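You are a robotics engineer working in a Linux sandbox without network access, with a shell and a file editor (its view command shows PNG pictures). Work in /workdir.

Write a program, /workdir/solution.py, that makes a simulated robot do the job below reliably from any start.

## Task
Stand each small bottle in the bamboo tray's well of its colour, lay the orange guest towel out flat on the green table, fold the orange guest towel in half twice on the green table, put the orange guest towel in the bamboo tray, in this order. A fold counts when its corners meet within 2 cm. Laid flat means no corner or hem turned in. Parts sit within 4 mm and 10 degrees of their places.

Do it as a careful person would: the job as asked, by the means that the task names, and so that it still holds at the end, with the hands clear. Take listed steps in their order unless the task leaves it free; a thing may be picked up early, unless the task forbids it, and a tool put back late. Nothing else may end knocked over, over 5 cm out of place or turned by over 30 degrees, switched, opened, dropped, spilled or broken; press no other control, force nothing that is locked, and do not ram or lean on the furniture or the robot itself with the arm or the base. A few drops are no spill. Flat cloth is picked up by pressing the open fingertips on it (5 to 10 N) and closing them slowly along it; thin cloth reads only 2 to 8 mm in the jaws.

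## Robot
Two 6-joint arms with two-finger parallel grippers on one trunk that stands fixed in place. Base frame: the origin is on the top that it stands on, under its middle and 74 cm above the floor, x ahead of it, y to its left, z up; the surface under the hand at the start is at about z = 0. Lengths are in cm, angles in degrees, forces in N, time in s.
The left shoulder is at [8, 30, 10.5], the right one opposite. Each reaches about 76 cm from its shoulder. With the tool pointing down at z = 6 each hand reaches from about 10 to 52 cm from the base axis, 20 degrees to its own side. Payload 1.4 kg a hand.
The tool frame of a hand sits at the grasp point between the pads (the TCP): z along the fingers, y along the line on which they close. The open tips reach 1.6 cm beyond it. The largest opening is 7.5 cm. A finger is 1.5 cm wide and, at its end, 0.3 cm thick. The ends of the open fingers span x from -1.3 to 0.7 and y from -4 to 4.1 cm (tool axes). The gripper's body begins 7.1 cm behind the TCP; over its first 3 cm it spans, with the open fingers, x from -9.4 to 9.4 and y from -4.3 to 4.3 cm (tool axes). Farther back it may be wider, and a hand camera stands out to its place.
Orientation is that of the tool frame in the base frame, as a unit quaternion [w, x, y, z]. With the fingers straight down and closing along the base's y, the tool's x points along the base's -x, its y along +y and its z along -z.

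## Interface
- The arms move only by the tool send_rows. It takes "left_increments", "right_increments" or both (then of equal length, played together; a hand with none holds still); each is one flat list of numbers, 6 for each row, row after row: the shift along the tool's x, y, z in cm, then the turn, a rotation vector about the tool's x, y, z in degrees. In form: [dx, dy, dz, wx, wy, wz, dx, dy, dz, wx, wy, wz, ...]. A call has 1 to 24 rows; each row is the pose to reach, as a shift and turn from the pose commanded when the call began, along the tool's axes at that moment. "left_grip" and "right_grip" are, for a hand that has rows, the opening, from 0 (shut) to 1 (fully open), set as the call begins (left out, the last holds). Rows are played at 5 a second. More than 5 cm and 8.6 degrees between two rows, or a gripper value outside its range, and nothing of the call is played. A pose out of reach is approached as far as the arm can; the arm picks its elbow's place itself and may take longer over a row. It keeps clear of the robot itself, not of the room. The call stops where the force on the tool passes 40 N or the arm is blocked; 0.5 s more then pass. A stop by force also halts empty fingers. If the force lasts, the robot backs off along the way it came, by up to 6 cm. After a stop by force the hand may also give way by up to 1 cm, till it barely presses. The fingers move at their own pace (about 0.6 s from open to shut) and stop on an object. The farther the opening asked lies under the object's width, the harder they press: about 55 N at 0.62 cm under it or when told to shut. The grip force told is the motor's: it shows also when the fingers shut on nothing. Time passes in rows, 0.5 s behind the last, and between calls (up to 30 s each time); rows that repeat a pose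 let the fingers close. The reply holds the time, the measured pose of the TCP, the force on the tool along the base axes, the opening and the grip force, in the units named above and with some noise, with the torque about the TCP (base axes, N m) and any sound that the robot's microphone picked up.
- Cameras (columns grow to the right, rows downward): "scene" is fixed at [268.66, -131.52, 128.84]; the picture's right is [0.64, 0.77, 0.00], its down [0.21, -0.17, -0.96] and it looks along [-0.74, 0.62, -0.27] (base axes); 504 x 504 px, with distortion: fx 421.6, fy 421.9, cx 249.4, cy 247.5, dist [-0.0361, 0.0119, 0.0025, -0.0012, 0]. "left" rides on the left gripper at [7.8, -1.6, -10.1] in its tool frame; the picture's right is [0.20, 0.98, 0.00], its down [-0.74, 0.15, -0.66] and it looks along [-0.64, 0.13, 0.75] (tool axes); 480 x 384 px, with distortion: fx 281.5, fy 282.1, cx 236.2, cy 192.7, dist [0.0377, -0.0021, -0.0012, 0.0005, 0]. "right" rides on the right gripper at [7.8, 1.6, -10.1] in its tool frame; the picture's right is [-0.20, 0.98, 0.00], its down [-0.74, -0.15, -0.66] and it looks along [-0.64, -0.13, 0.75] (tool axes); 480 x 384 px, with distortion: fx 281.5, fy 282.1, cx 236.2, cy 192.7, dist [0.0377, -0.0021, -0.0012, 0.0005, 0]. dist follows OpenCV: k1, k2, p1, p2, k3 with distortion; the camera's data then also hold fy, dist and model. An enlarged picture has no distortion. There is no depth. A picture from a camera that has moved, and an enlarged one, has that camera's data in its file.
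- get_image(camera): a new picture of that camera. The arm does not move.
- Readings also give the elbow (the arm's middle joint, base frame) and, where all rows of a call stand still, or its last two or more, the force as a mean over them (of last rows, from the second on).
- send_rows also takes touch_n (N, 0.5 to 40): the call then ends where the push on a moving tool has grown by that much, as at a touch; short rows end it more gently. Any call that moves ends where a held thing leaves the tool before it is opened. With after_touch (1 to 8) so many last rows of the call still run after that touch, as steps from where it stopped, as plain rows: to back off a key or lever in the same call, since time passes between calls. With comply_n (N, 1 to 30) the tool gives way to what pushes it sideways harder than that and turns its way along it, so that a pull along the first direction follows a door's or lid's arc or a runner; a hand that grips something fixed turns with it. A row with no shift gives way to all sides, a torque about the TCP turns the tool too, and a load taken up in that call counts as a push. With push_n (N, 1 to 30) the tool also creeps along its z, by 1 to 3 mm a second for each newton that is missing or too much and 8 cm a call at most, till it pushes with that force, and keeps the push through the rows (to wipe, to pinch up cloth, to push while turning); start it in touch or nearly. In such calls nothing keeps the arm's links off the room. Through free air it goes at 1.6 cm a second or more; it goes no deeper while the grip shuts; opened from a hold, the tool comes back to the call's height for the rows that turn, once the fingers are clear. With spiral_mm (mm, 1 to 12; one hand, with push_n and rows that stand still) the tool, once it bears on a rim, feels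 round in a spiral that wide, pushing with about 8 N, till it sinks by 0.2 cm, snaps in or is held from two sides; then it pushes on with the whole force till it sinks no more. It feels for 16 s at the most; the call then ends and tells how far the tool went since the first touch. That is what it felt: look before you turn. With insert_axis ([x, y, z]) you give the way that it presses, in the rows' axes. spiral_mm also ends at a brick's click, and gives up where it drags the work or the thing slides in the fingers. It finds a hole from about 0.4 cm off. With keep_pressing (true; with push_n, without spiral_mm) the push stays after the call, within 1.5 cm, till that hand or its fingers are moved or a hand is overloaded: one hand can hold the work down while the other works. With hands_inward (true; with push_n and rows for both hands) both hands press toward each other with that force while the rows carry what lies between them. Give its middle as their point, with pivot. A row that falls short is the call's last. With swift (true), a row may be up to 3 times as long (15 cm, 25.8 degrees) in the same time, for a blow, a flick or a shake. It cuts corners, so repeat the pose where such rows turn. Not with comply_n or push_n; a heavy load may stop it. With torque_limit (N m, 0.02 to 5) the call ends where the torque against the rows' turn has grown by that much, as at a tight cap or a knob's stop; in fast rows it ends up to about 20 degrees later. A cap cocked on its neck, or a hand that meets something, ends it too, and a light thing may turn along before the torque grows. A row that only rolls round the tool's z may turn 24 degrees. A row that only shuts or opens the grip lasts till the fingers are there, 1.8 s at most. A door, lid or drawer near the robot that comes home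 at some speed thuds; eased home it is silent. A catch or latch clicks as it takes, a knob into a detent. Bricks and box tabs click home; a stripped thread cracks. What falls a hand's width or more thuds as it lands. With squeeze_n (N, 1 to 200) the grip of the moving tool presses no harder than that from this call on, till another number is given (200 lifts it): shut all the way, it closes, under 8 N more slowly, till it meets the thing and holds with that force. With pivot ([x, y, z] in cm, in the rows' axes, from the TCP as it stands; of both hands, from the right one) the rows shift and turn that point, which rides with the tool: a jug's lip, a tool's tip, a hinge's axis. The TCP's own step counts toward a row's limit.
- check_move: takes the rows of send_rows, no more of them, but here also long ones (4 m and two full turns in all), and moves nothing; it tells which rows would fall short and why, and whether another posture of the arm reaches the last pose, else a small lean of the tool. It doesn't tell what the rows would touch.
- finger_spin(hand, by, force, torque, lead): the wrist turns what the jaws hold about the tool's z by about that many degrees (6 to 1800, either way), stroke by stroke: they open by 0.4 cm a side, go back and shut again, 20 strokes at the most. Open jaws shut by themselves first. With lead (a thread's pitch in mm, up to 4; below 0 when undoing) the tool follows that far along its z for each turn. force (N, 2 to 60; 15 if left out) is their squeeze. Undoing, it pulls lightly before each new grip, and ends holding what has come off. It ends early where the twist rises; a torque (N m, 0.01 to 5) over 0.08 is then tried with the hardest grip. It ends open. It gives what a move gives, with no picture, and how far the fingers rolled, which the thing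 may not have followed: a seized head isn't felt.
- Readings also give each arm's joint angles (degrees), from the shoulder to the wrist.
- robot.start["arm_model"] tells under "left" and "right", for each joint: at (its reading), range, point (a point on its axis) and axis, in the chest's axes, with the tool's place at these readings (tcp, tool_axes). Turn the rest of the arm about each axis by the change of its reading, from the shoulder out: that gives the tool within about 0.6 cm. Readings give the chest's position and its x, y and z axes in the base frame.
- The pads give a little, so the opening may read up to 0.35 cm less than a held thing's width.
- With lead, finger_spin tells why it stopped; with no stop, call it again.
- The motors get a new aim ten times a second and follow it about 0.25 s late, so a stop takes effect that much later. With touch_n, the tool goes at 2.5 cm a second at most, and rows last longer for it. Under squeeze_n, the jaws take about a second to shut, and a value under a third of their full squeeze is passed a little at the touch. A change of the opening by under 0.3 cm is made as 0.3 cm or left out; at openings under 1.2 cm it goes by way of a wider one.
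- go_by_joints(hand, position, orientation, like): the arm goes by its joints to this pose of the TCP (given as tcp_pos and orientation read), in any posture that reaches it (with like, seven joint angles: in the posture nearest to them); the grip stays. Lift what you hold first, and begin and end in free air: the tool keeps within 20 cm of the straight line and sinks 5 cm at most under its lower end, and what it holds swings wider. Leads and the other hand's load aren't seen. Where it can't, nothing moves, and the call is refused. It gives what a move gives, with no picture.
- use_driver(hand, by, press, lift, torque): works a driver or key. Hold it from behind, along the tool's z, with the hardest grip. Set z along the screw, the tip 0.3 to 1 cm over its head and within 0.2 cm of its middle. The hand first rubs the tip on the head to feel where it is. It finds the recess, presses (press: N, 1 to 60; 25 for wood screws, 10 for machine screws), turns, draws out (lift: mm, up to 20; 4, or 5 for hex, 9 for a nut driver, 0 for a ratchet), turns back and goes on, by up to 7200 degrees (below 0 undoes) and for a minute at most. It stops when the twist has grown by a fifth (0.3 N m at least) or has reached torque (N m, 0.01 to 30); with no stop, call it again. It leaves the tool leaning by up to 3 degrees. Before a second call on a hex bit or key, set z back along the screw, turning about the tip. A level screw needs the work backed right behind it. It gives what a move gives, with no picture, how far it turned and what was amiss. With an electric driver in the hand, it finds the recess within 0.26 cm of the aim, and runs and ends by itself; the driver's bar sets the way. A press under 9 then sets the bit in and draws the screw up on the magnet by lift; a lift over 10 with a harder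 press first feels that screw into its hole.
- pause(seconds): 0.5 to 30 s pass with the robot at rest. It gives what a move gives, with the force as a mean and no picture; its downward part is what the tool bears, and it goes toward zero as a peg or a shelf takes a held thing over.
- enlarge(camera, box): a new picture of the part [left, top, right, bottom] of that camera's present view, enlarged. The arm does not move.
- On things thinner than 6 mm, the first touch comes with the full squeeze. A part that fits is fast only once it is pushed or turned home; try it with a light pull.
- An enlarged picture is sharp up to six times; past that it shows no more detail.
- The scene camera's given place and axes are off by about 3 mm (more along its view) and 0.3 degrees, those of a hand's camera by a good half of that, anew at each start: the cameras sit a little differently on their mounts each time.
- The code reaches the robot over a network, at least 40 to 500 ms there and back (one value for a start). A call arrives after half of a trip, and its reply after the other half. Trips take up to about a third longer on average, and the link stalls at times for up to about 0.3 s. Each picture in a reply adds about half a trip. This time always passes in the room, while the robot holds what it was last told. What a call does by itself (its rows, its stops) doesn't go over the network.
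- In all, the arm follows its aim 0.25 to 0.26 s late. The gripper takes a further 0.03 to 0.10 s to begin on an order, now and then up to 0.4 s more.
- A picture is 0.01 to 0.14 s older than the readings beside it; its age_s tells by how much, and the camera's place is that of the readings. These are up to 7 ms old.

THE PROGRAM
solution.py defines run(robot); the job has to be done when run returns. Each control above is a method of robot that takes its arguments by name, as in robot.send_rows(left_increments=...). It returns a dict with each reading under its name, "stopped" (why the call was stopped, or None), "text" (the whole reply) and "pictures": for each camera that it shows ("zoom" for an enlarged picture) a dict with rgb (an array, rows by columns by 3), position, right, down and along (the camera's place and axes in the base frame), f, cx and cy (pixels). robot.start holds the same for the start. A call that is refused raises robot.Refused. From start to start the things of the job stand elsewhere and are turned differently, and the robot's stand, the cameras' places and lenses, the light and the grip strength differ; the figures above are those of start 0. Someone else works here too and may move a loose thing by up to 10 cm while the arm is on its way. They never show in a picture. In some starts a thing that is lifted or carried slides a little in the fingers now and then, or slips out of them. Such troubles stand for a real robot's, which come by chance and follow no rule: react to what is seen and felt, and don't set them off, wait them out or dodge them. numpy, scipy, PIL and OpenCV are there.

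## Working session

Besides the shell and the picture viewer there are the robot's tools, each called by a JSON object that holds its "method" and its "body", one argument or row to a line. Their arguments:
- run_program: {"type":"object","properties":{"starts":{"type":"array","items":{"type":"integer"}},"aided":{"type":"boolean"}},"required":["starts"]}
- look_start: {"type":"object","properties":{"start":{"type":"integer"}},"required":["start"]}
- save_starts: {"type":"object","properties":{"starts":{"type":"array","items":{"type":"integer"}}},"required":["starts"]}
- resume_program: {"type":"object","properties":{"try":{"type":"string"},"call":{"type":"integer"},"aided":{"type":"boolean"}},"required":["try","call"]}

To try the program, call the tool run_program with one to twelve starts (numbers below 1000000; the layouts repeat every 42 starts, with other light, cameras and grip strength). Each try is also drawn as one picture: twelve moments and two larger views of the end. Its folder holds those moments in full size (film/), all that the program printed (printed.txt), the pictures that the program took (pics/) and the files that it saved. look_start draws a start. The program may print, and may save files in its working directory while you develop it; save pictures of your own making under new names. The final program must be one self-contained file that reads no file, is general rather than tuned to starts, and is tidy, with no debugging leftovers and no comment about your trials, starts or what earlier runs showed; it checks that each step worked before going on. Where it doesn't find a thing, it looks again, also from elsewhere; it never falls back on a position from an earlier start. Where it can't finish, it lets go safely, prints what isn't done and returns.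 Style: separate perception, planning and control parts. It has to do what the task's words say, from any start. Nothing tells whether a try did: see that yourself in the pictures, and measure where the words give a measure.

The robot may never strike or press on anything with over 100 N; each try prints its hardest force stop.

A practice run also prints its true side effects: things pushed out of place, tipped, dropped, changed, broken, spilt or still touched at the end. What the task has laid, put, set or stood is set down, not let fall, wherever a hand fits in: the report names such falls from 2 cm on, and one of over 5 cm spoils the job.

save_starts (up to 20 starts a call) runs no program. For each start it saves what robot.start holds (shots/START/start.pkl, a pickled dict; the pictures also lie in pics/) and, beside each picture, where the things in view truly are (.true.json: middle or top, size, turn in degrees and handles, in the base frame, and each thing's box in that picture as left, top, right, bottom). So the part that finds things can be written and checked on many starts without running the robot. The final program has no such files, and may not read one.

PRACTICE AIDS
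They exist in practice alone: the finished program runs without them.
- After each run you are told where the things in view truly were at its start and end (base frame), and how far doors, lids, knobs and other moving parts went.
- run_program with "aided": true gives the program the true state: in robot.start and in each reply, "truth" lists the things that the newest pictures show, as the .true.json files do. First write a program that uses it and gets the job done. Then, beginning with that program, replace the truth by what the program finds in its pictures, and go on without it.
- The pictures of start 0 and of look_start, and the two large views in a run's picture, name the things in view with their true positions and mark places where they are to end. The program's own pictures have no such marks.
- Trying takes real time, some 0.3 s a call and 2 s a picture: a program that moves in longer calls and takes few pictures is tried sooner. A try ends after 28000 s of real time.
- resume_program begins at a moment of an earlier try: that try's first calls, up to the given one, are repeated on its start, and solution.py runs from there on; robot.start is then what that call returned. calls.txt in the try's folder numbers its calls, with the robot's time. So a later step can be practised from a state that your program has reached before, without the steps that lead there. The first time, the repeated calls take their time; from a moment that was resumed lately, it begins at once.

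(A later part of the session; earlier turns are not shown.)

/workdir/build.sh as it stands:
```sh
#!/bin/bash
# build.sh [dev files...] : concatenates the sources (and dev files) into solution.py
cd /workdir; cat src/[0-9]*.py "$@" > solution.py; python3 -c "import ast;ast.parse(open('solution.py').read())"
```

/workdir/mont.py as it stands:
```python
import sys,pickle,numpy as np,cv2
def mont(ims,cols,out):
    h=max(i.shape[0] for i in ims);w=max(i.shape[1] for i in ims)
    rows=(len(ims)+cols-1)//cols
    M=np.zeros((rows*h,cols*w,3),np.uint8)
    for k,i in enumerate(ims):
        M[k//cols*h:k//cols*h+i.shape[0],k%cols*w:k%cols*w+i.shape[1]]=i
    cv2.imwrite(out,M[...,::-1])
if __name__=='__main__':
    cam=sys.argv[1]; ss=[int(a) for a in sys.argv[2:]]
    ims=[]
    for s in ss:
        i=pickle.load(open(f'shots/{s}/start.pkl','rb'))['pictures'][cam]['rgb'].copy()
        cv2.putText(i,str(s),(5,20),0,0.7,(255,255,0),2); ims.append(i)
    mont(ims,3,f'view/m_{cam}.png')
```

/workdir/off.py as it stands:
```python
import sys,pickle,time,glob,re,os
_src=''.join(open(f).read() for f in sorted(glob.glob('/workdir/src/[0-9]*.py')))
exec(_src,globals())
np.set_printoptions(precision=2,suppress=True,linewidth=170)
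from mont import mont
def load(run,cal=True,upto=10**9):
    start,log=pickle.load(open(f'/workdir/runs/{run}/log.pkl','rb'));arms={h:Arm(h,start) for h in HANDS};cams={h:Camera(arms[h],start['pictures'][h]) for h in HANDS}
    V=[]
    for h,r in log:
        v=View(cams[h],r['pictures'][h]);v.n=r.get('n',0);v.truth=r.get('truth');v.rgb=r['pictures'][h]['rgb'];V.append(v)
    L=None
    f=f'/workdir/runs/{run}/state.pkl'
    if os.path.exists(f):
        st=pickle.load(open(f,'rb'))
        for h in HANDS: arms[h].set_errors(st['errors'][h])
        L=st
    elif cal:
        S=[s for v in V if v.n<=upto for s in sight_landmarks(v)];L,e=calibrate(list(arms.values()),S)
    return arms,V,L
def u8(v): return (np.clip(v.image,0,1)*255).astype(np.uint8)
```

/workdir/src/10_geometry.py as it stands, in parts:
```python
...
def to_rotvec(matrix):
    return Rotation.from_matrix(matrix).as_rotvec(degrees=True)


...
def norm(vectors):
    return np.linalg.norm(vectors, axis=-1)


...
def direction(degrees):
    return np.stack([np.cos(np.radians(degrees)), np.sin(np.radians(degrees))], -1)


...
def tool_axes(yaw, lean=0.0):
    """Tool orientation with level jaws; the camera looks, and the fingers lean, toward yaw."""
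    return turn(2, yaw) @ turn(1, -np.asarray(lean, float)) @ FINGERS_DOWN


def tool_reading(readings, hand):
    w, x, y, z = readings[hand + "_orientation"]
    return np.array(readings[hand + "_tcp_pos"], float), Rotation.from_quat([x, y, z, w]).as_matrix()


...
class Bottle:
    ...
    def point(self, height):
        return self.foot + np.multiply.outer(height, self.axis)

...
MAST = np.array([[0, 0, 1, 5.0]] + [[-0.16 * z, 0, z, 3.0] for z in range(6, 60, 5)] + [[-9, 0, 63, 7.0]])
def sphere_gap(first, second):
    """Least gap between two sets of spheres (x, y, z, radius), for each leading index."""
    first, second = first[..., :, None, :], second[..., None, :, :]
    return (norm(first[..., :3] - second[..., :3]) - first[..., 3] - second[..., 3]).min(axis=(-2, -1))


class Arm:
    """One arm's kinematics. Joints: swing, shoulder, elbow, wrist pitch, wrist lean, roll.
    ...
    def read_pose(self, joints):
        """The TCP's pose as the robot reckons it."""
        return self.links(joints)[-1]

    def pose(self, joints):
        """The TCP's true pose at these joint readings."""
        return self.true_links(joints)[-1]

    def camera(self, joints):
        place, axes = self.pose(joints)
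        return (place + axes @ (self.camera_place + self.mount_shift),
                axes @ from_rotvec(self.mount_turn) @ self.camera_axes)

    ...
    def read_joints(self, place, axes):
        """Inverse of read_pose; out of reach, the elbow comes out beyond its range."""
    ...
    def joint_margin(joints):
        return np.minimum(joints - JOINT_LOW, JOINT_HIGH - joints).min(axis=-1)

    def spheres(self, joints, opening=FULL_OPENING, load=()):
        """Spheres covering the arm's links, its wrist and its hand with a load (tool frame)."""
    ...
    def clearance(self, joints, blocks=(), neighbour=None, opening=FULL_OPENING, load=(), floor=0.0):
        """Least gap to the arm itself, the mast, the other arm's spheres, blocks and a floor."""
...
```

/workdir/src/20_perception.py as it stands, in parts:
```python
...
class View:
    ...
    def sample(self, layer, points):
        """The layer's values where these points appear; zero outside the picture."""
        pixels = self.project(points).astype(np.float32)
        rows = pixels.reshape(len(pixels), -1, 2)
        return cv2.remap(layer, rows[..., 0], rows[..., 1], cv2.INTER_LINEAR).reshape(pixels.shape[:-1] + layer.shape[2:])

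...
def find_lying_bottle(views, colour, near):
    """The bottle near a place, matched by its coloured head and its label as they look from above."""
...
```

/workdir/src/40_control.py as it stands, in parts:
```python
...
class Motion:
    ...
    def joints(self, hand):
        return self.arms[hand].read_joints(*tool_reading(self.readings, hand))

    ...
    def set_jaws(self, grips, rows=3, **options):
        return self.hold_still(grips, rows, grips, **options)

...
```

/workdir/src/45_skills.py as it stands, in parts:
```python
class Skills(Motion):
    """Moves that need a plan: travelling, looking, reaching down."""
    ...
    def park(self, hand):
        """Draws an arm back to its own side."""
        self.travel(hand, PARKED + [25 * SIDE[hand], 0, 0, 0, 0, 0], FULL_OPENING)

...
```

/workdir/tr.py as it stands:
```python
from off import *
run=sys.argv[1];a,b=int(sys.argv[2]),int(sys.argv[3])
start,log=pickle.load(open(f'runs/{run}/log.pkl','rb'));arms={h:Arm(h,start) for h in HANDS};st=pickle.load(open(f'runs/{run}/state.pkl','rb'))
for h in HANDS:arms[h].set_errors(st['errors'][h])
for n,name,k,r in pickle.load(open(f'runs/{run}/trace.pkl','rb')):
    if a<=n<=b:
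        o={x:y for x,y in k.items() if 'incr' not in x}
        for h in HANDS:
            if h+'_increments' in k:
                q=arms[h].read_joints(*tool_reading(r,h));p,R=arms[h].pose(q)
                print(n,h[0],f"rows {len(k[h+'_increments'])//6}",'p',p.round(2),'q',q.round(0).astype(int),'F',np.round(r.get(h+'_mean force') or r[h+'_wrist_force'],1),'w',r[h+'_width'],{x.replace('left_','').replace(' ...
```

View /workdir/view/m.png

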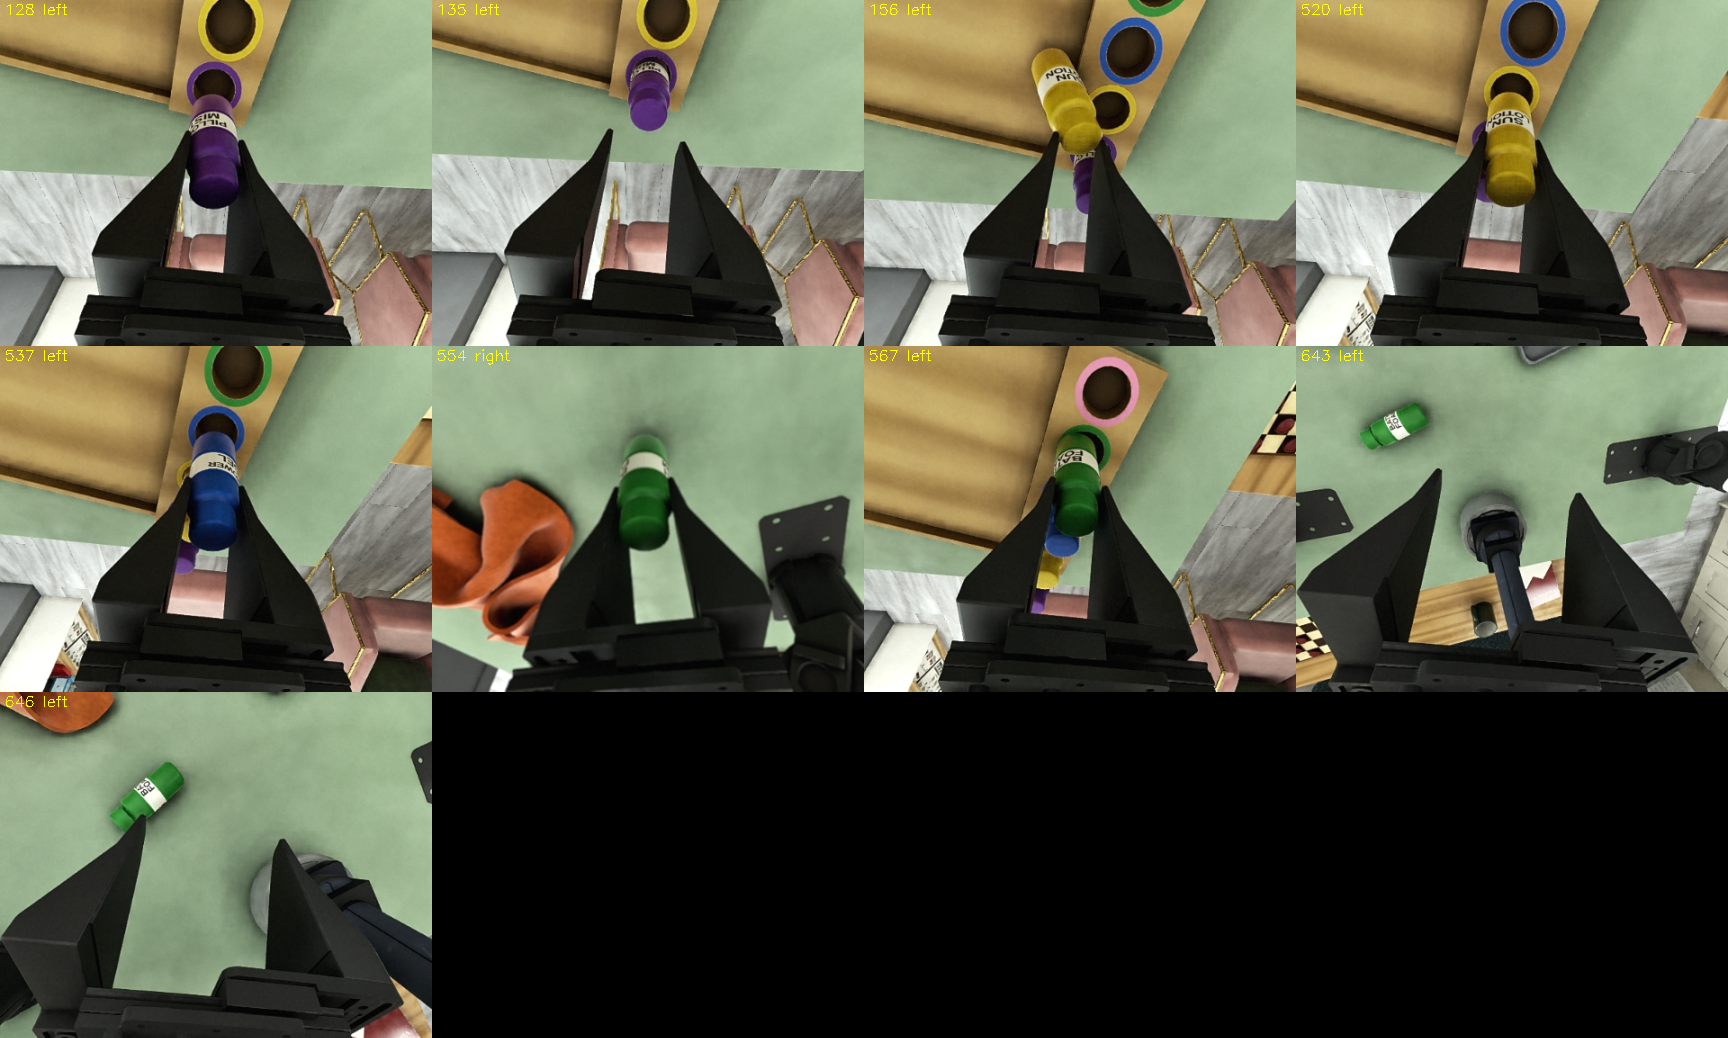

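```bash
cd /workdir; python3 tr.py 021_start39 640 1001 | grep -B3 -A0 "'grip': 0.0}" | head -24; cat > t10.py <<'EOF'
from off import *
arms,V,L=load('021_start39')
W=[v for v in V if 632<v.n<650][-4:];print([v.n for v in W])
b=find_lying_bottle(W,'green',np.array([16,10,0.]));print(b,b.point(3.9),[o for o in W[-1].truth if 'bath' in o['name']])
# label position in hand
for run in ('021_start39','021_start17','021_start32','021_start26'):
  arms,V,L=load(run);tr=pickle.load(open(f'runs/{run}/trace.pkl','rb'))
  for v in V:
    h=v.camera.arm.hand;r=[t[3] for t in tr if t[0]<v.n][-1];w=r[h+'_width']
    if 1.6<w<3.3:
        p,R=v.camera.arm.pose(v.joints);hs=np.arange(-1.5,6.5,.1)
        loc=np.array([[1.4*np.cos(a),1.4*np.sin(a),5.7-hh] for hh in hs for a in np.radians(np.arange(-50,31,10)*(1 if h=='left' else -1))]).reshape(len(hs),-1,3)
        s=v.sample(v.hsv[1],p+loc@R.T);s=np.percentile(s,30,axis=1)
        print(run[-2:],v.n,h[0],w,''.join(str(int(min(9,x*10))) for x in s))
EOF
python3 t10.py
```

```text
652 l rows 7 p [15.53 11.57  9.01] q [-64 -41 142  40  -6  -4] F [-0.1 -0.6 -0.3] w 4.8  
653 l rows 7 p [15.53 11.57  9.01] q [-64 -41 142  40  -6  -4] F [-0.3 -0.2  0.5] w 4.8  
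654 l rows 7 p [15.53 11.57  9.01] q [-64 -41 142  40  -6  -4] F [ 0.2  0.1 -0.8] w 4.8  
655 l rows 4 p [15.51 11.59  8.97] q [-64 -41 143  40  -6  -4] F [ 0.5 -0.1  0.8] w 0.0 {'grip': 0.0} 
--
791 l rows 7 p [15.48 11.51  9.07] q [-64 -41 143  39  -6  -4] F [ 0.1 -1.9  2.5] w 4.76  
792 l rows 7 p [15.48 11.51  9.07] q [-64 -41 143  39  -6  -4] F [ 0.3 -1.6  2.3] w 4.76  
793 l rows 7 p [15.48 11.51  9.07] q [-64 -41 143  39  -6  -4] F [ 0.2 -1.1  2.7] w 4.76  
794 l rows 4 p [15.42 11.5   9.03] q [-64 -41 143  39  -6  -4] F [-0.2  0.  -0.2] w 0.0 {'grip': 0.0} 
--
862 l rows 8 p [15.3  11.72  9.35] q [-64 -42 142  41  -6  -4] F [-0.4 -0.3  1.1] w 4.78  
863 l rows 8 p [15.3  11.72  9.35] q [-64 -42 142  41  -6  -4] F [-0.4 -0.5  1.3] w 4.78  
864 l rows 8 p [15.3  11.72  9.35] q [-64 -42 142  41  -6  -4] F [-0.5 -0.4  1.1] w 4.78  
865 l rows 4 p [15.29 11.61  9.38] q [-64 -42 142  40  -6  -4] F [ 1.3 -1.8  2.9] w 0.0 {'grip': 0.0} 
--
935 l rows 7 p [15.46 11.5   8.81] q [-64 -41 143  39  -6  -4] F [-0.5  0.5 -1.2] w 4.8  
936 l rows 7 p [15.46 11.5   8.82] q [-64 -41 143  39  -6  -4] F [-0.2  0.3 -0.6] w 4.8  
937 l rows 7 p [15.46 11.5   8.82] q [-64 -41 143  39  -6  -4] F [-0.9  0.9 -0.2] w 4.8  
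938 l rows 4 p [15.45 11.46  8.85] q [-64 -41 143  39  -6  -4] F [ 0.4 -0.4  1.3] w 0.0 {'grip': 0.0} 
[636, 639, 643, 646]
Bottle(foot=array([17.21,  6.09,  1.7 ]), axis=array([-0.31,  0.95,  0.  ])) [16.   9.8  1.7] [{'name': 'small bath foam bottle', 'centre': [16.2, 10.0, 1.4], 'size': [2.8, 2.8, 7.8], 'yaw': -162.0, 'tilt': 90, 'foot_top_z': [-0.6, 3.4]}]
39 115 r 2.65 11111222222223333333334444555442100001111111111111111100025666666666666666666666
39 128 l 2.66 66666666666666666664333333333333333333344432111111111111111136655555555556666665
39 142 r 2.65 22222222222222222222333344444555555556666665432111111111111124578888888888888888
39 156 l 2.24 55555566777788888888888888888777777778888899999999999988888888888888888888876555
39 507 l 2.66 11111111111111111111111111111111111111111111111111111112222234667777777777777777
39 520 l 2.65 66666666666667777766777778888888888888875432211111111112357888888888888899888877
39 537 l 2.65 66543222333444444444444555555555666420011111111111111100378877777777777788887777
39 554 r 2.65 22222222222222222223333333333444444444454321111111111111112346666666666677777666
39 567 l 2.63 66666666666666666777766666666665422211111111111113577666666666666666666556676666
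17 117 r 2.64 22233333334444445555555566666664210000000000000000000001368887777777777778888888
17 129 l 2.64 77777777777777787776433333344444444444445543100011111111100137776666677777777777
17 144 r 2.64 22222222222222223334445556666666677777777764211110000000012468999999999999999999
17 156 l 2.64 77777777777777777788888777777788888888888888863210000000000002689999999999988888
17 169 r 2.64 22222222222222222222333444445555556666665310000000000000014788888888889999998888
17 181 l 2.66 77777777777777777763222333333323222333456665310000000000000147888888888888888999
17 270 l 2.66 77777777777777778888887655555555566666666665421000000000000136788777777777777777
17 283 r 2.64 22222222222222222222222222222223333333344443210000000000000123455555555555555554
17 295 l 2.66 77777777778788876544444444444444444444444210000000000000001233333222222222222233
32 116 r 2.65 11111111222222333333444444455654200001111111111111111100025666666666666666666666
32 129 l 2.65 55555555666666666665433222223333333333333333310000000000110000256655666666666666
32 144 r 2.65 22222222222222222222333344445555555666666665321111111111111123678888888888888888
32 157 l 2.66 66555555555566666666677776666666666777777777777642110000000000013578899888889999
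32 176 r 2.65 11222111111122222333333444444455555420000111111111100013678878888888888887777766
32 189 l 2.65 44555555555666666542222223333333332232234443100001100001100013677777888888888888
32 205 r 2.65 22222222222222222333333334444444444544322111111111111111235666666666666766666655
32 217 l 2.65 55555555555555666665433334444444445555555554211100000000000013567777777777777777
32 232 r 2.65 11111111222222221111222222222222223333332211111111111111111234444444444444444443
32 244 l 2.65 55555555566666666677765444444444444444444444432111111111000011234444444444444444
26 116 r 2.64 22221110001111122222233333333344445554100000000001101100001477766666666666777776
26 128 l 2.66 66666666666666666543332333333333333333344311111111111111111356666666666666677766
26 143 r 2.64 22222222222222233344455555566666667777776431111110000001123578888888889999999888
26 155 l 2.64 77777777777777788888766677777777788888888876421111100000011368999999999999999999
26 170 r 2.66 22222222222222222222233333444444455555677631000000001111000368888888888888888887
26 182 l 2.66 77777777777777543222222222111122223445664200111111111110026888888888888889998888
26 196 r 2.64 22222222222222223333333444444444455555554210000000000000124677777777777777776666
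26 208 l 2.66 77777777777777778765434444445555566666667653211110000000011367888888888888888877
26 222 r 2.64 22222222222222222222222222222222333333333211110000000000111244444444444444444444
26 234 l 2.66 77777778888888876544444445555555555555554322111111111111112455555554445555555545
```

```bash
cd /workdir; cat > exp/e6.py <<'EOF'
@guarded
def run(robot):
    k=Skills(robot);k.park('right');k.park('left');rng=np.random.default_rng(1);arm=k.arms['left'];out=[]
    cl=k.clearance('left',floor=-50,opening=4)
    N=200000
    P=np.c_[rng.uniform(-2,40,N),rng.uniform(-12,55,N),rng.choice([2,2,5,12,25,40],N)];R=tool_axes(rng.uniform(-180,180,N),rng.uniform(-25,45,N)*rng.choice([0,1,1],N))
    Q=arm.read_joints(P,R);ok=arm.joint_margin(Q)>3;Q=Q[ok][:20000];g=cl(Q);Q=Q[(g>-2)&(g<3.5)][:500]
    k.set_jaws({'left':4})
    o,f=tool_reading(k.readings,'left')
    for i,q in enumerate(Q):
        path=np.linspace(k.joints('left'),q,9)[1:];p,a=arm.read_pose(path)
        r=robot.check_move(left_increments=np.hstack([(p-o)@f,to_rotvec(f.T@a)]).ravel().tolist())
        if i<6: print({a:b for a,b in r.items() if a!='pictures'})
        out.append((q,float(cl(q[None])[0]),r['text']))
    pickle.dump(out,open('probe.pkl','wb'))
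EOF
./build.sh exp/common.py exp/e6.py
```

```text
(no output)
```

{"method": "run_program", "body": {
  "starts": [1]
}}

```text
start 1: the program ran to its end; ended at 46 s after 503 calls; force stops 0; side effects: none; picture: runs/022_start1/film.png
truly, at the start (base frame, cm): bamboo tray middle [37.5, 28.3, 1.3], turned 102.0 degrees; small hand cream bottle middle [42.3, -31.2, 4.3], turned 75.0 degrees; small bath foam bottle middle [49.6, -39.6, 4.3], turned 75.0 degrees; small shower gel bottle middle [48.3, -32.8, 4.3], turned 75.0 degrees; small sun lotion bottle middle [37.7, -36.3, 4.3], turned 75.0 degrees; small pillow mist bottle middle [43.7, -38.0, 4.3], turned 75.0 degrees; orange guest towel middle [40.5, -7.4, 2.0], its own corners [[37.7, -16.3, 0.3], [45.3, -4.3, 0.3], [49.2, 0.9, 2.8], [32.4, -15.0, 0.3]], 27% lying open; green table top [28.0, -5.0, 0.0], turned 90.0 degrees; bamboo tray top [40.2, 28.8, 0.6], turned 102.0 degrees; small grey tray middle [44.5, -35.0, 0.7], turned 75.0 degrees
truly, at the end (base frame, cm): bamboo tray middle [37.5, 28.3, 1.3], turned 102.0 degrees; small hand cream bottle middle [42.3, -31.2, 4.3], turned 75.0 degrees; small bath foam bottle middle [49.6, -39.6, 4.3], turned 75.0 degrees; small shower gel bottle middle [48.3, -32.8, 4.3], turned 75.0 degrees; small sun lotion bottle middle [37.7, -36.3, 4.3], turned 75.0 degrees; small pillow mist bottle middle [43.7, -38.0, 4.3], turned 75.0 degrees; orange guest towel middle [40.5, -7.4, 2.0], its own corners [[37.7, -16.3, 0.3], [45.3, -4.3, 0.3], [49.2, 0.9, 2.8], [32.4, -15.0, 0.3]], 27% lying open; green table top [28.0, -5.0, 0.0], turned 90.0 degrees; bamboo tray top [40.2, 28.8, 0.6], turned 102.0 degrees; small grey tray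 middle [44.5, -35.0, 0.7], turned 75.0 degrees
{'stopped': None, 'text': 'every row is in reach', 'every row is in reach': ''}
{'stopped': None, 'text': 'every row is in reach', 'every row is in reach': ''}
{'stopped': None, 'text': 'every row is in reach', 'every row is in reach': ''}
{'stopped': None, 'text': "left hand would fall short: row 7, 8 (row 7: the arm would meet the robot's body; short by 0.6 cm and 2.0 degrees; another posture of the arm reaches the last pose)", 'left hand would fall short': "row 7, 8 (row 7: the arm would meet the robot's body; short by 0.6 cm and 2.0 degrees; another posture of the arm reaches the last pose)"}
{'stopped': None, 'text': "left hand would fall short: row 8 (row 8: the arm would meet the robot's body; short by 1.2 cm and 1.0 degrees; no clear posture reaches the last pose from here; it does with the tool turned by [-10.0, 11.0, 0.0] degrees about the base axes)", 'left hand would fall short': "row 8 (row 8: the arm would meet the robot's body; short by 1.2 cm and 1.0 degrees; no clear posture reaches the last pose from here; it does with the tool turned by [-10.0, 11.0, 0.0] degrees about the base axes)"}
{'stopped': None, 'text': 'every row is in reach', 'every row is in reach': ''}
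```

```bash
cd /workdir; cat > t11.py <<'EOF'
from off import *
D=pickle.load(open('runs/022_start1/probe.pkl','rb'));start,_=pickle.load(open('runs/022_start1/log.pkl','rb'));arm=Arm('left',start)
Q=np.array([d[0] for d in D]);bad=np.array([bool(re.search(r'row [\d, ]*8',d[2].split('(')[0])) for d in D])
from collections import Counter
print(Counter(re.sub(r'[\d.]+','',d[2].split('(')[1].split(';')[0]) for d in D if '(' in d[2]))
links,motors,hand=arm.spheres(Q,4);front=np.concatenate([motors,hand],-2);moving=np.concatenate([links[...,3:,:],front],-2)
G=np.c_[sphere_gap(hand,links),sphere_gap(motors,links[...,:7,:]),sphere_gap(moving,MAST),((arm.links(Q)[2][0]-arm.base)[...,:2]*direction(Q[...,0])).sum(-1)-4]
w=G.argmin(1);g=G.min(1)
for k in range(4):
    print('kind',k,[(float(lo),int(bad[(w==k)&(g>=lo)&(g<lo+1)].sum()),int(((w==k)&(g>=lo)&(g<lo+1)).sum())) for lo in np.arange(-2,4)])
for i in np.where(bad&(g>0.8))[0]:
    d=norm(hand[i][:,None,:3]-links[i][None,:,:3])-hand[i][:,None,3]-links[i][None,:,3];a,b=np.unravel_index(d.argmin(),d.shape)
    print(Q[i].round(0),G[i].round(1),(int(a),int(b)),arm.read_pose(Q[i])[0].round(0),re.search(r'short by ([\d.]+)',D[i][2])[1],D[i][2][27:45])
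q=np.array([[-64,-41,142,40,-6,-4.]]);print(arm.clearance(q,floor=-50,opening=4.8),arm.spheres(q)[1])
EOF
python3 t11.py
```

```text
Counter({"row : the arm would meet the robot's body": 167, 'row : joint  at its end ': 33, 'row : joint ,  at its end ': 2})
kind 0 [(-2.0, 37, 37), (-1.0, 43, 45), (0.0, 19, 40), (1.0, 13, 45), (2.0, 13, 53), (3.0, 8, 139)]
kind 1 [(-2.0, 0, 0), (-1.0, 0, 0), (0.0, 0, 0), (1.0, 0, 0), (2.0, 0, 0), (3.0, 0, 0)]
kind 2 [(-2.0, 20, 23), (-1.0, 16, 19), (0.0, 13, 26), (1.0, 9, 30), (2.0, 10, 34), (3.0, 1, 9)]
kind 3 [(-2.0, 0, 0), (-1.0, 0, 0), (0.0, 0, 0), (1.0, 0, 0), (2.0, 0, 0), (3.0, 0, 0)]
[-122.  -13.  134.   61.    1.  -31.] [ 2.9 13.1  2.5 16.1] (13, 1) [-0. 15.  5.] 0.6  row 7, 8 (row 7: 
[104. -29. 150.  59.  -0. -76.] [ 2.2  6.7 17.7  9.4] (10, 1) [-1. 41.  2.] 2.7  row 8 (row 8: the
[-122.  -25.  148.   53.   -6.  -51.] [ 2.7  8.2  5.8 11.2] (13, 1) [ 0. 17.  2.] 4.9  row 8 (row 8: the
[-83.  21. 104.  55.   4. -82.] [ 3.7 20.   3.3 31. ] (11, 11) [16. -3.  2.] 3.7  row 8 (row 8: joi
[ -85.  -28.  149.   64.  -25. -102.] [1.7 6.6 8.9 8.9] (10, 1) [ 4. 17.  2.] 4.4  row 7, 8 (row 7: 
[-81.  25.  99.  51. -34. -82.] [ 3.3 20.9  2.8 33.5] (11, 11) [ 7. -9.  2.] 4.7  row 8 (row 8: joi
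[ -72.   -8.  114.   81.  -35. -103.] [ 3.3 16.   4.6 18.8] (11, 11) [ 7.  8. 12.] 2.7  row 8 (row 8: joi
[-88.   8. 122.  52.   5. -74.] [ 3.7 17.4  1.2 24.2] (11, 11) [13.  4.  2.] 2.9  row 8 (row 8: joi
[-89.   5. 124.  51.  -0.   1.] [ 3.7 17.   1.1 23.3] (11, 11) [6. 7. 2.] 0.8  row 8 (row 8: the
[-119.  -28.  151.   57.    4.  -88.] [2.3 6.6 6.8 9.6] (10, 1) [ 5. 16.  2.] 2.0  row 7, 8 (row 7: 
[ 74. -32. 145.  67.  -1. -47.] [ 1.2  8.5 13.7  8.9] (2, 1) [ 6. 41.  5.] 0.8  row 7, 8 (row 7: 
[ -88.   -6.  127.   66.  -24. -106.] [ 3.5 14.6  2.1 18.6] (11, 11) [4. 8. 5.] 3.0  row 7, 8 (row 7: 
[-117.  -34.  151.   60.   13.   76.] [1.4 6.  7.8 8. ] (10, 1) [ 0. 19.  2.] 2.6  row 7, 8 (row 7: 
[-105.  -24.  149.   57.   33.   92.] [ 3.3  7.5  4.7 10.6] (11, 11) [ 7. 15.  2.] 1.1  row 8 (row 8: the
[-72. -26. 149.  57.  -0.  39.] [ 3.1  7.4 11.  10.3] (10, 1) [ 7. 19.  2.] 2.9  row 8 (row 8: the
[ 93. -37. 152.  61. -12. -74.] [ 0.8  5.5 13.8  7.4] (10, 1) [ 5. 41.  2.] 1.9  row 7, 8 (row 7: 
[ -61.   37.   79.   71.  -27. -105.] [ 3.5 19.2 14.5 37.8] (11, 11) [22. -8.  2.] 3.8  row 8 (row 8: joi
[-121.  -10.  138.   52.   -0.  -37.] [ 3.3 12.4  2.2 16.4] (13, 1) [-0. 14.  2.] 1.4  row 7, 8 (row 7: 
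[110. -19. 149.  63.  -6.  24.] [ 1.2  6.7 21.3 10.3] (13, 1) [ 7. 38.  2.] 0.9  row 6, 7, 8 (row 
[-88.  -6. 135.  51.  -0. -88.] [ 3.7 13.7  3.  18.1] (11, 11) [11.  8.  2.] 2.4  row 8 (row 8: joi
[-84. -31. 144.  68.  -1.  28.] [1.2 8.5 9.4 9.1] (7, 1) [ 5. 21.  5.] 0.9  row 7, 8 (row 7: 
[-104.  -18.  121.   77.   -0.  -69.] [ 3.7 15.   1.3 15.1] (11, 11) [ 6. 12. 12.] 2.4  row 8 (row 8: joi
[ 73. -34. 154.  49. -33. -69.] [ 3.3  5.8 13.1  9. ] (11, 11) [16. 42.  2.] 0.7  row 8 (row 8: the
[-125.  -53.  158.   35.   17.   19.] [0.8 5.  6.7 6.8] (13, 1) [-2. 13.  5.] 4.4  row 7, 8 (row 7: 
[-83.  10. 118.  51.  -2. -52.] [ 3.7 18.2  2.1 25.6] (11, 11) [12.  3.  2.] 0.6  row 8 (row 8: the
[-95. -16. 119.  76.  -1. -76.] [ 3.7 15.5  2.7 16.2] (11, 11) [ 8. 10. 12.] 2.3  row 8 (row 8: joi
[-79.  -2. 125.  53. -31. -80.] [ 3.4 16.5  1.2 21.5] (11, 11) [6. 3. 5.] 4.2  row 8 (row 8: the
[ 117.  -21.  150.   61.  -42. -105.] [ 3.1  6.7 21.4 10.2] (11, 11) [ 7. 45.  2.] 1.3  row 8 (row 8: the
[ -87.    5.  124.   51.   -0. -115.] [ 3.7 16.9  0.8 23.1] (11, 11) [12.  1.  2.] 2.9  row 7, 8 (row 7: 
[-109.  -32.  149.   58.   15. -110.] [2.9 7.1 6.2 9.1] (10, 1) [ 9. 12.  5.] 2.0  row 6, 7, 8 (row 
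[ 79. -28. 151.  56.  -6. 103.] [ 2.5  6.4 15.6  9.5] (10, 1) [15. 43.  2.] 0.6  row 8 (row 8: the
[-101.  -16.  143.   53.   -0.  -64.] [ 3.7 10.5  1.8 14. ] (11, 11) [ 7. 13.  2.] 2.3  row 8 (row 8: joi
[-122.    6.  123.   70.    5.  -13.] [ 3.5 15.3  1.  21.2] (13, 2) [-0. 15.  5.] 1.4  row 7, 8 (row 7: 
[ -62.  -19.  138.   67.  -32. -101.] [ 3.4 10.9  8.9 12.8] (11, 11) [ 9. 14.  5.] 4.2  row 8 (row 8: the
[-76.  19.  85.  78. -37. -94.] [ 3.2 18.4  4.9 31.6] (11, 11) [ 8. -6. 12.] 4.2  row 8 (row 8: joi
[-20. -38. 153.  60.  18.  73.] [ 0.9  5.3 15.7  7.1] (10, 1) [17. 27.  2.] 0.9  row 8 (row 8: the
[-73. -31. 144.  67.  -0.  78.] [2.6 8.8 9.4 9.4] (7, 1) [ 5. 17.  5.] 2.4  row 8 (row 8: the
[-87.  11. 123.  44.  19. -96.] [ 3.6 17.8  2.1 25. ] (11, 11) [17.  1.  2.] 2.9  row 7, 8 (row 7: 
[107. -27. 149.  58.  -0.  66.] [ 2.7  7.1 18.6 10. ] (10, 1) [ 6. 43.  2.] 2.8  row 8 (row 8: the
[-86.  12. 125.  65.  -6.  14.] [ 3.7 15.2  1.4 21.9] (11, 11) [ 4. 14.  2.] 0.9  row 8 (row 8: the
[-82. -20. 151.  56.  17. -67.] [ 2.7  6.4  8.7 10.5] (10, 1) [16. 20.  2.] 1.1  row 8 (row 8: the
[ -69.  -39.  152.   61.   15. -113.] [ 1.   5.6 14.4  7.1] (10, 1) [19. 20.  5.] 1.1  row 8 (row 8: joi
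[-89. -22. 147.  55.  -1. -47.] [ 2.4  8.5  6.3 11.7] (13, 1) [ 9. 17.  2.] 1.8  row 8 (row 8: the
[ 79. -12. 146.  62.  -7.  24.] [ 1.7  8.3 22.4 12.3] (13, 1) [11. 37.  2.] 0.4  row 7, 8 (row 7: 
[-70. -32. 151.  60.  -0.  41.] [ 1.1  5.9 12.5  8.3] (10, 1) [ 6. 21.  2.] 0.4  row 7, 8 (row 7: 
[-66. -26. 149.  57.  -0. -45.] [ 1.5  7.5 11.5 10.4] (13, 1) [13. 21.  2.] 0.3  row 8 (row 8: the
[119. -39. 157.  54. -40. -77.] [ 1.8  3.9 18.5  6.9] (10, 1) [ 6. 44.  2.] 2.0  row 8 (row 8: the
[ -93.  -10.  131.   59.   -0. -109.] [ 3.7 13.9  1.9 17.3] (11, 11) [9. 7. 5.] 2.5  row 7, 8 (row 7: 
[126. -31. 152.  61. -33. -93.] [ 1.8  5.7 21.   8.3] (10, 1) [ 3. 43.  2.] 0.5  row 7, 8 (row 7: 
[ 80. -27. 149.  58.  -0. -97.] [ 2.6  7.  16.   9.8] (10, 1) [ 4. 45.  2.] 1.1  row 8 (row 8: the
[-85.  14. 114.  53.  -0. -64.] [ 3.7 18.9  1.2 27.3] (11, 11) [12.  1.  2.] 1.4  row 8 (row 8: the
[-125.   -5.  129.   59.   39.   95.] [ 3.2 14.5  0.9 18.9] (11, 11) [-1.  8.  5.] 1.8  row 7, 8 (row 7: 
[ 72. -27. 148.  62.  12. 103.] [ 2.3  7.3 15.9  9.7] (10, 1) [11. 43.  2.] 1.0  row 8 (row 8: the
[110. -34. 151.  57.   5.  39.] [ 2.1  6.2 17.5  8.6] (10, 1) [ 4. 41.  2.] 1.3  row 7, 8 (row 7: 
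[-106.  -26.  149.   57.   -0.   32.] [ 1.8  7.3  5.2 10.2] (13, 1) [ 1. 21.  2.] 1.9  row 7, 8 (row 7: 
[-93. -12. 140.  52.  -0. -98.] [ 3.7 11.7  2.5 15.4] (11, 11) [ 9. 10.  2.] 2.5  row 7, 8 (row 7: 
[-86.  10. 118.  52.  -0. -34.] [ 3.7 18.1  1.5 25.6] (11, 11) [10.  4.  2.] 1.0  row 8 (row 8: the
[103. -31. 144.  67.  -0. -73.] [ 2.3  8.8 17.   9.4] (2, 1) [-1. 41.  5.] 0.5  row 8 (row 8: the
[-89.  25. 104.  45. -16. 113.] [ 3.6 21.   0.9 32.8] (11, 11) [ -1. -10.   2.] 0.4  row 8 (row 8: the
[ 61. -31. 151.  60.  -0.  48.] [ 1.3  6.  14.3  8.5] (10, 1) [14. 37.  2.] 1.3  row 8 (row 8: the
[-127.   -4.  140.   50.   20.  -72.] [ 3.6 11.8  2.6 16.5] (11, 11) [ 3. 10.  2.] 2.7  row 7, 8 (row 7: 
[1.] [[[12.04 17.81 27.31  3.8 ]
  [14.34 13.1  29.55  3.8 ]]]
```

```bash
cd /workdir; cat > t11.py <<'EOF'
from off import *
D=pickle.load(open('runs/022_start1/probe.pkl','rb'));start,_=pickle.load(open('runs/022_start1/log.pkl','rb'));arm=Arm('left',start)
D=[d for d in D if 'at its end' not in d[2]]
Q=np.array([d[0] for d in D]);bad=np.array([bool(re.search(r'row [\d, ]*8',d[2].split('(')[0])) for d in D])
links,motors,hand=arm.spheres(Q,4);front=np.concatenate([motors,hand],-2);moving=np.concatenate([links[...,3:,:],front],-2)
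def box(c,h):
    d=np.abs(front[...,:3]-c)-h;return (norm(np.maximum(d,0))+np.minimum(d.max(-1),0)-front[...,3]).min(-1)
F={'hand-links':sphere_gap(hand,links),'hand-foot':sphere_gap(hand,links[:,:2]),'hand-up':sphere_gap(hand,links[:,2:]),'mast':sphere_gap(moving,MAST),'mastfoot':sphere_gap(moving,MAST[:1]),'plate':box([6,30,0],[3.6,10,1]),'plate2':box([6,30,0],[3.6,10,2]),'bar':box([6,0,0],[3.6,40,1]),'bar0':box([0,0,0],[4,40,1]),'elbow':175-Q[:,2]}
rest=np.ones(len(Q),bool)
for it in range(5):
    best=max(((bad&rest&(f<t)).sum()-1.0*(~bad&rest&(f<t)).sum(),n,t) for n,f in F.items() for t in np.arange(-2,40,.25));_,n,t=best
    m=rest&(F[n]<t);print(n,t,'bad',(bad&m).sum(),'ok',(~bad&m).sum());rest&=~m
print('left',(bad&rest).sum(),(~bad&rest).sum())
for i in np.where(bad&rest)[0]: print(Q[i].round(0),arm.read_pose(Q[i])[0].round(0),{n:round(float(f[i]),1) for n,f in F.items() if f[i]<5},re.search(r'short by ([\d.]+)',D[i][2])[1])
EOF
python3 t11.py
```

```text
hand-foot 1.0 bad 98 ok 18
mastfoot 1.5 bad 26 ok 6
plate2 2.25 bad 25 ok 8
mast -0.75 bad 8 ok 2
hand-up -0.5 bad 1 ok 0
left 9 264
[-122.  -13.  134.   61.    1.  -31.] [-0. 15.  5.] {'hand-links': 2.9, 'hand-foot': 2.9, 'hand-up': 3.4, 'mast': 2.5, 'plate2': 4.6, 'bar': 3.1, 'bar0': 2.7} 0.6
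[-121.  -10.  138.   52.   -0.  -37.] [-0. 14.  2.] {'hand-links': 3.3, 'hand-foot': 3.3, 'hand-up': 3.7, 'mast': 2.2, 'plate': 4.7, 'plate2': 4.6, 'bar': 1.5, 'bar0': -0.3} 1.4
[-83.  10. 118.  51.  -2. -52.] [12.  3.  2.] {'hand-links': 3.7, 'hand-up': 3.7, 'mast': 2.1, 'mastfoot': 2.2, 'bar': 0.5} 0.6
[-79.  -2. 125.  53. -31. -80.] [6. 3. 5.] {'hand-links': 3.4, 'hand-up': 3.4, 'mast': 1.2, 'mastfoot': 1.8, 'bar': 2.8, 'bar0': 3.0} 4.2
[ 79. -28. 151.  56.  -6. 103.] [15. 43.  2.] {'hand-links': 2.5, 'hand-foot': 2.5, 'hand-up': 3.7, 'plate': 3.9, 'plate2': 2.9, 'bar': 3.9, 'bar0': 4.9} 0.6
[-122.    6.  123.   70.    5.  -13.] [-0. 15.  5.] {'hand-links': 3.5, 'hand-foot': 5.0, 'hand-up': 3.5, 'mast': 1.0, 'plate2': 4.9, 'bar': 2.9, 'bar0': 2.7} 1.4
[ -62.  -19.  138.   67.  -32. -101.] [ 9. 14.  5.] {'hand-links': 3.4, 'hand-up': 3.4, 'plate2': 4.6, 'bar': 2.9, 'bar0': 4.5} 4.2
[-86.  10. 118.  52.  -0. -34.] [10.  4.  2.] {'hand-links': 3.7, 'hand-up': 3.7, 'mast': 1.5, 'mastfoot': 1.7, 'bar': -0.4, 'bar0': 3.5} 1.0
[103. -31. 144.  67.  -0. -73.] [-1. 41.  5.] {'hand-links': 2.3, 'hand-foot': 2.3, 'hand-up': 3.7, 'plate': 3.3, 'plate2': 2.4, 'bar': 3.3, 'bar0': 2.7} 0.5
```

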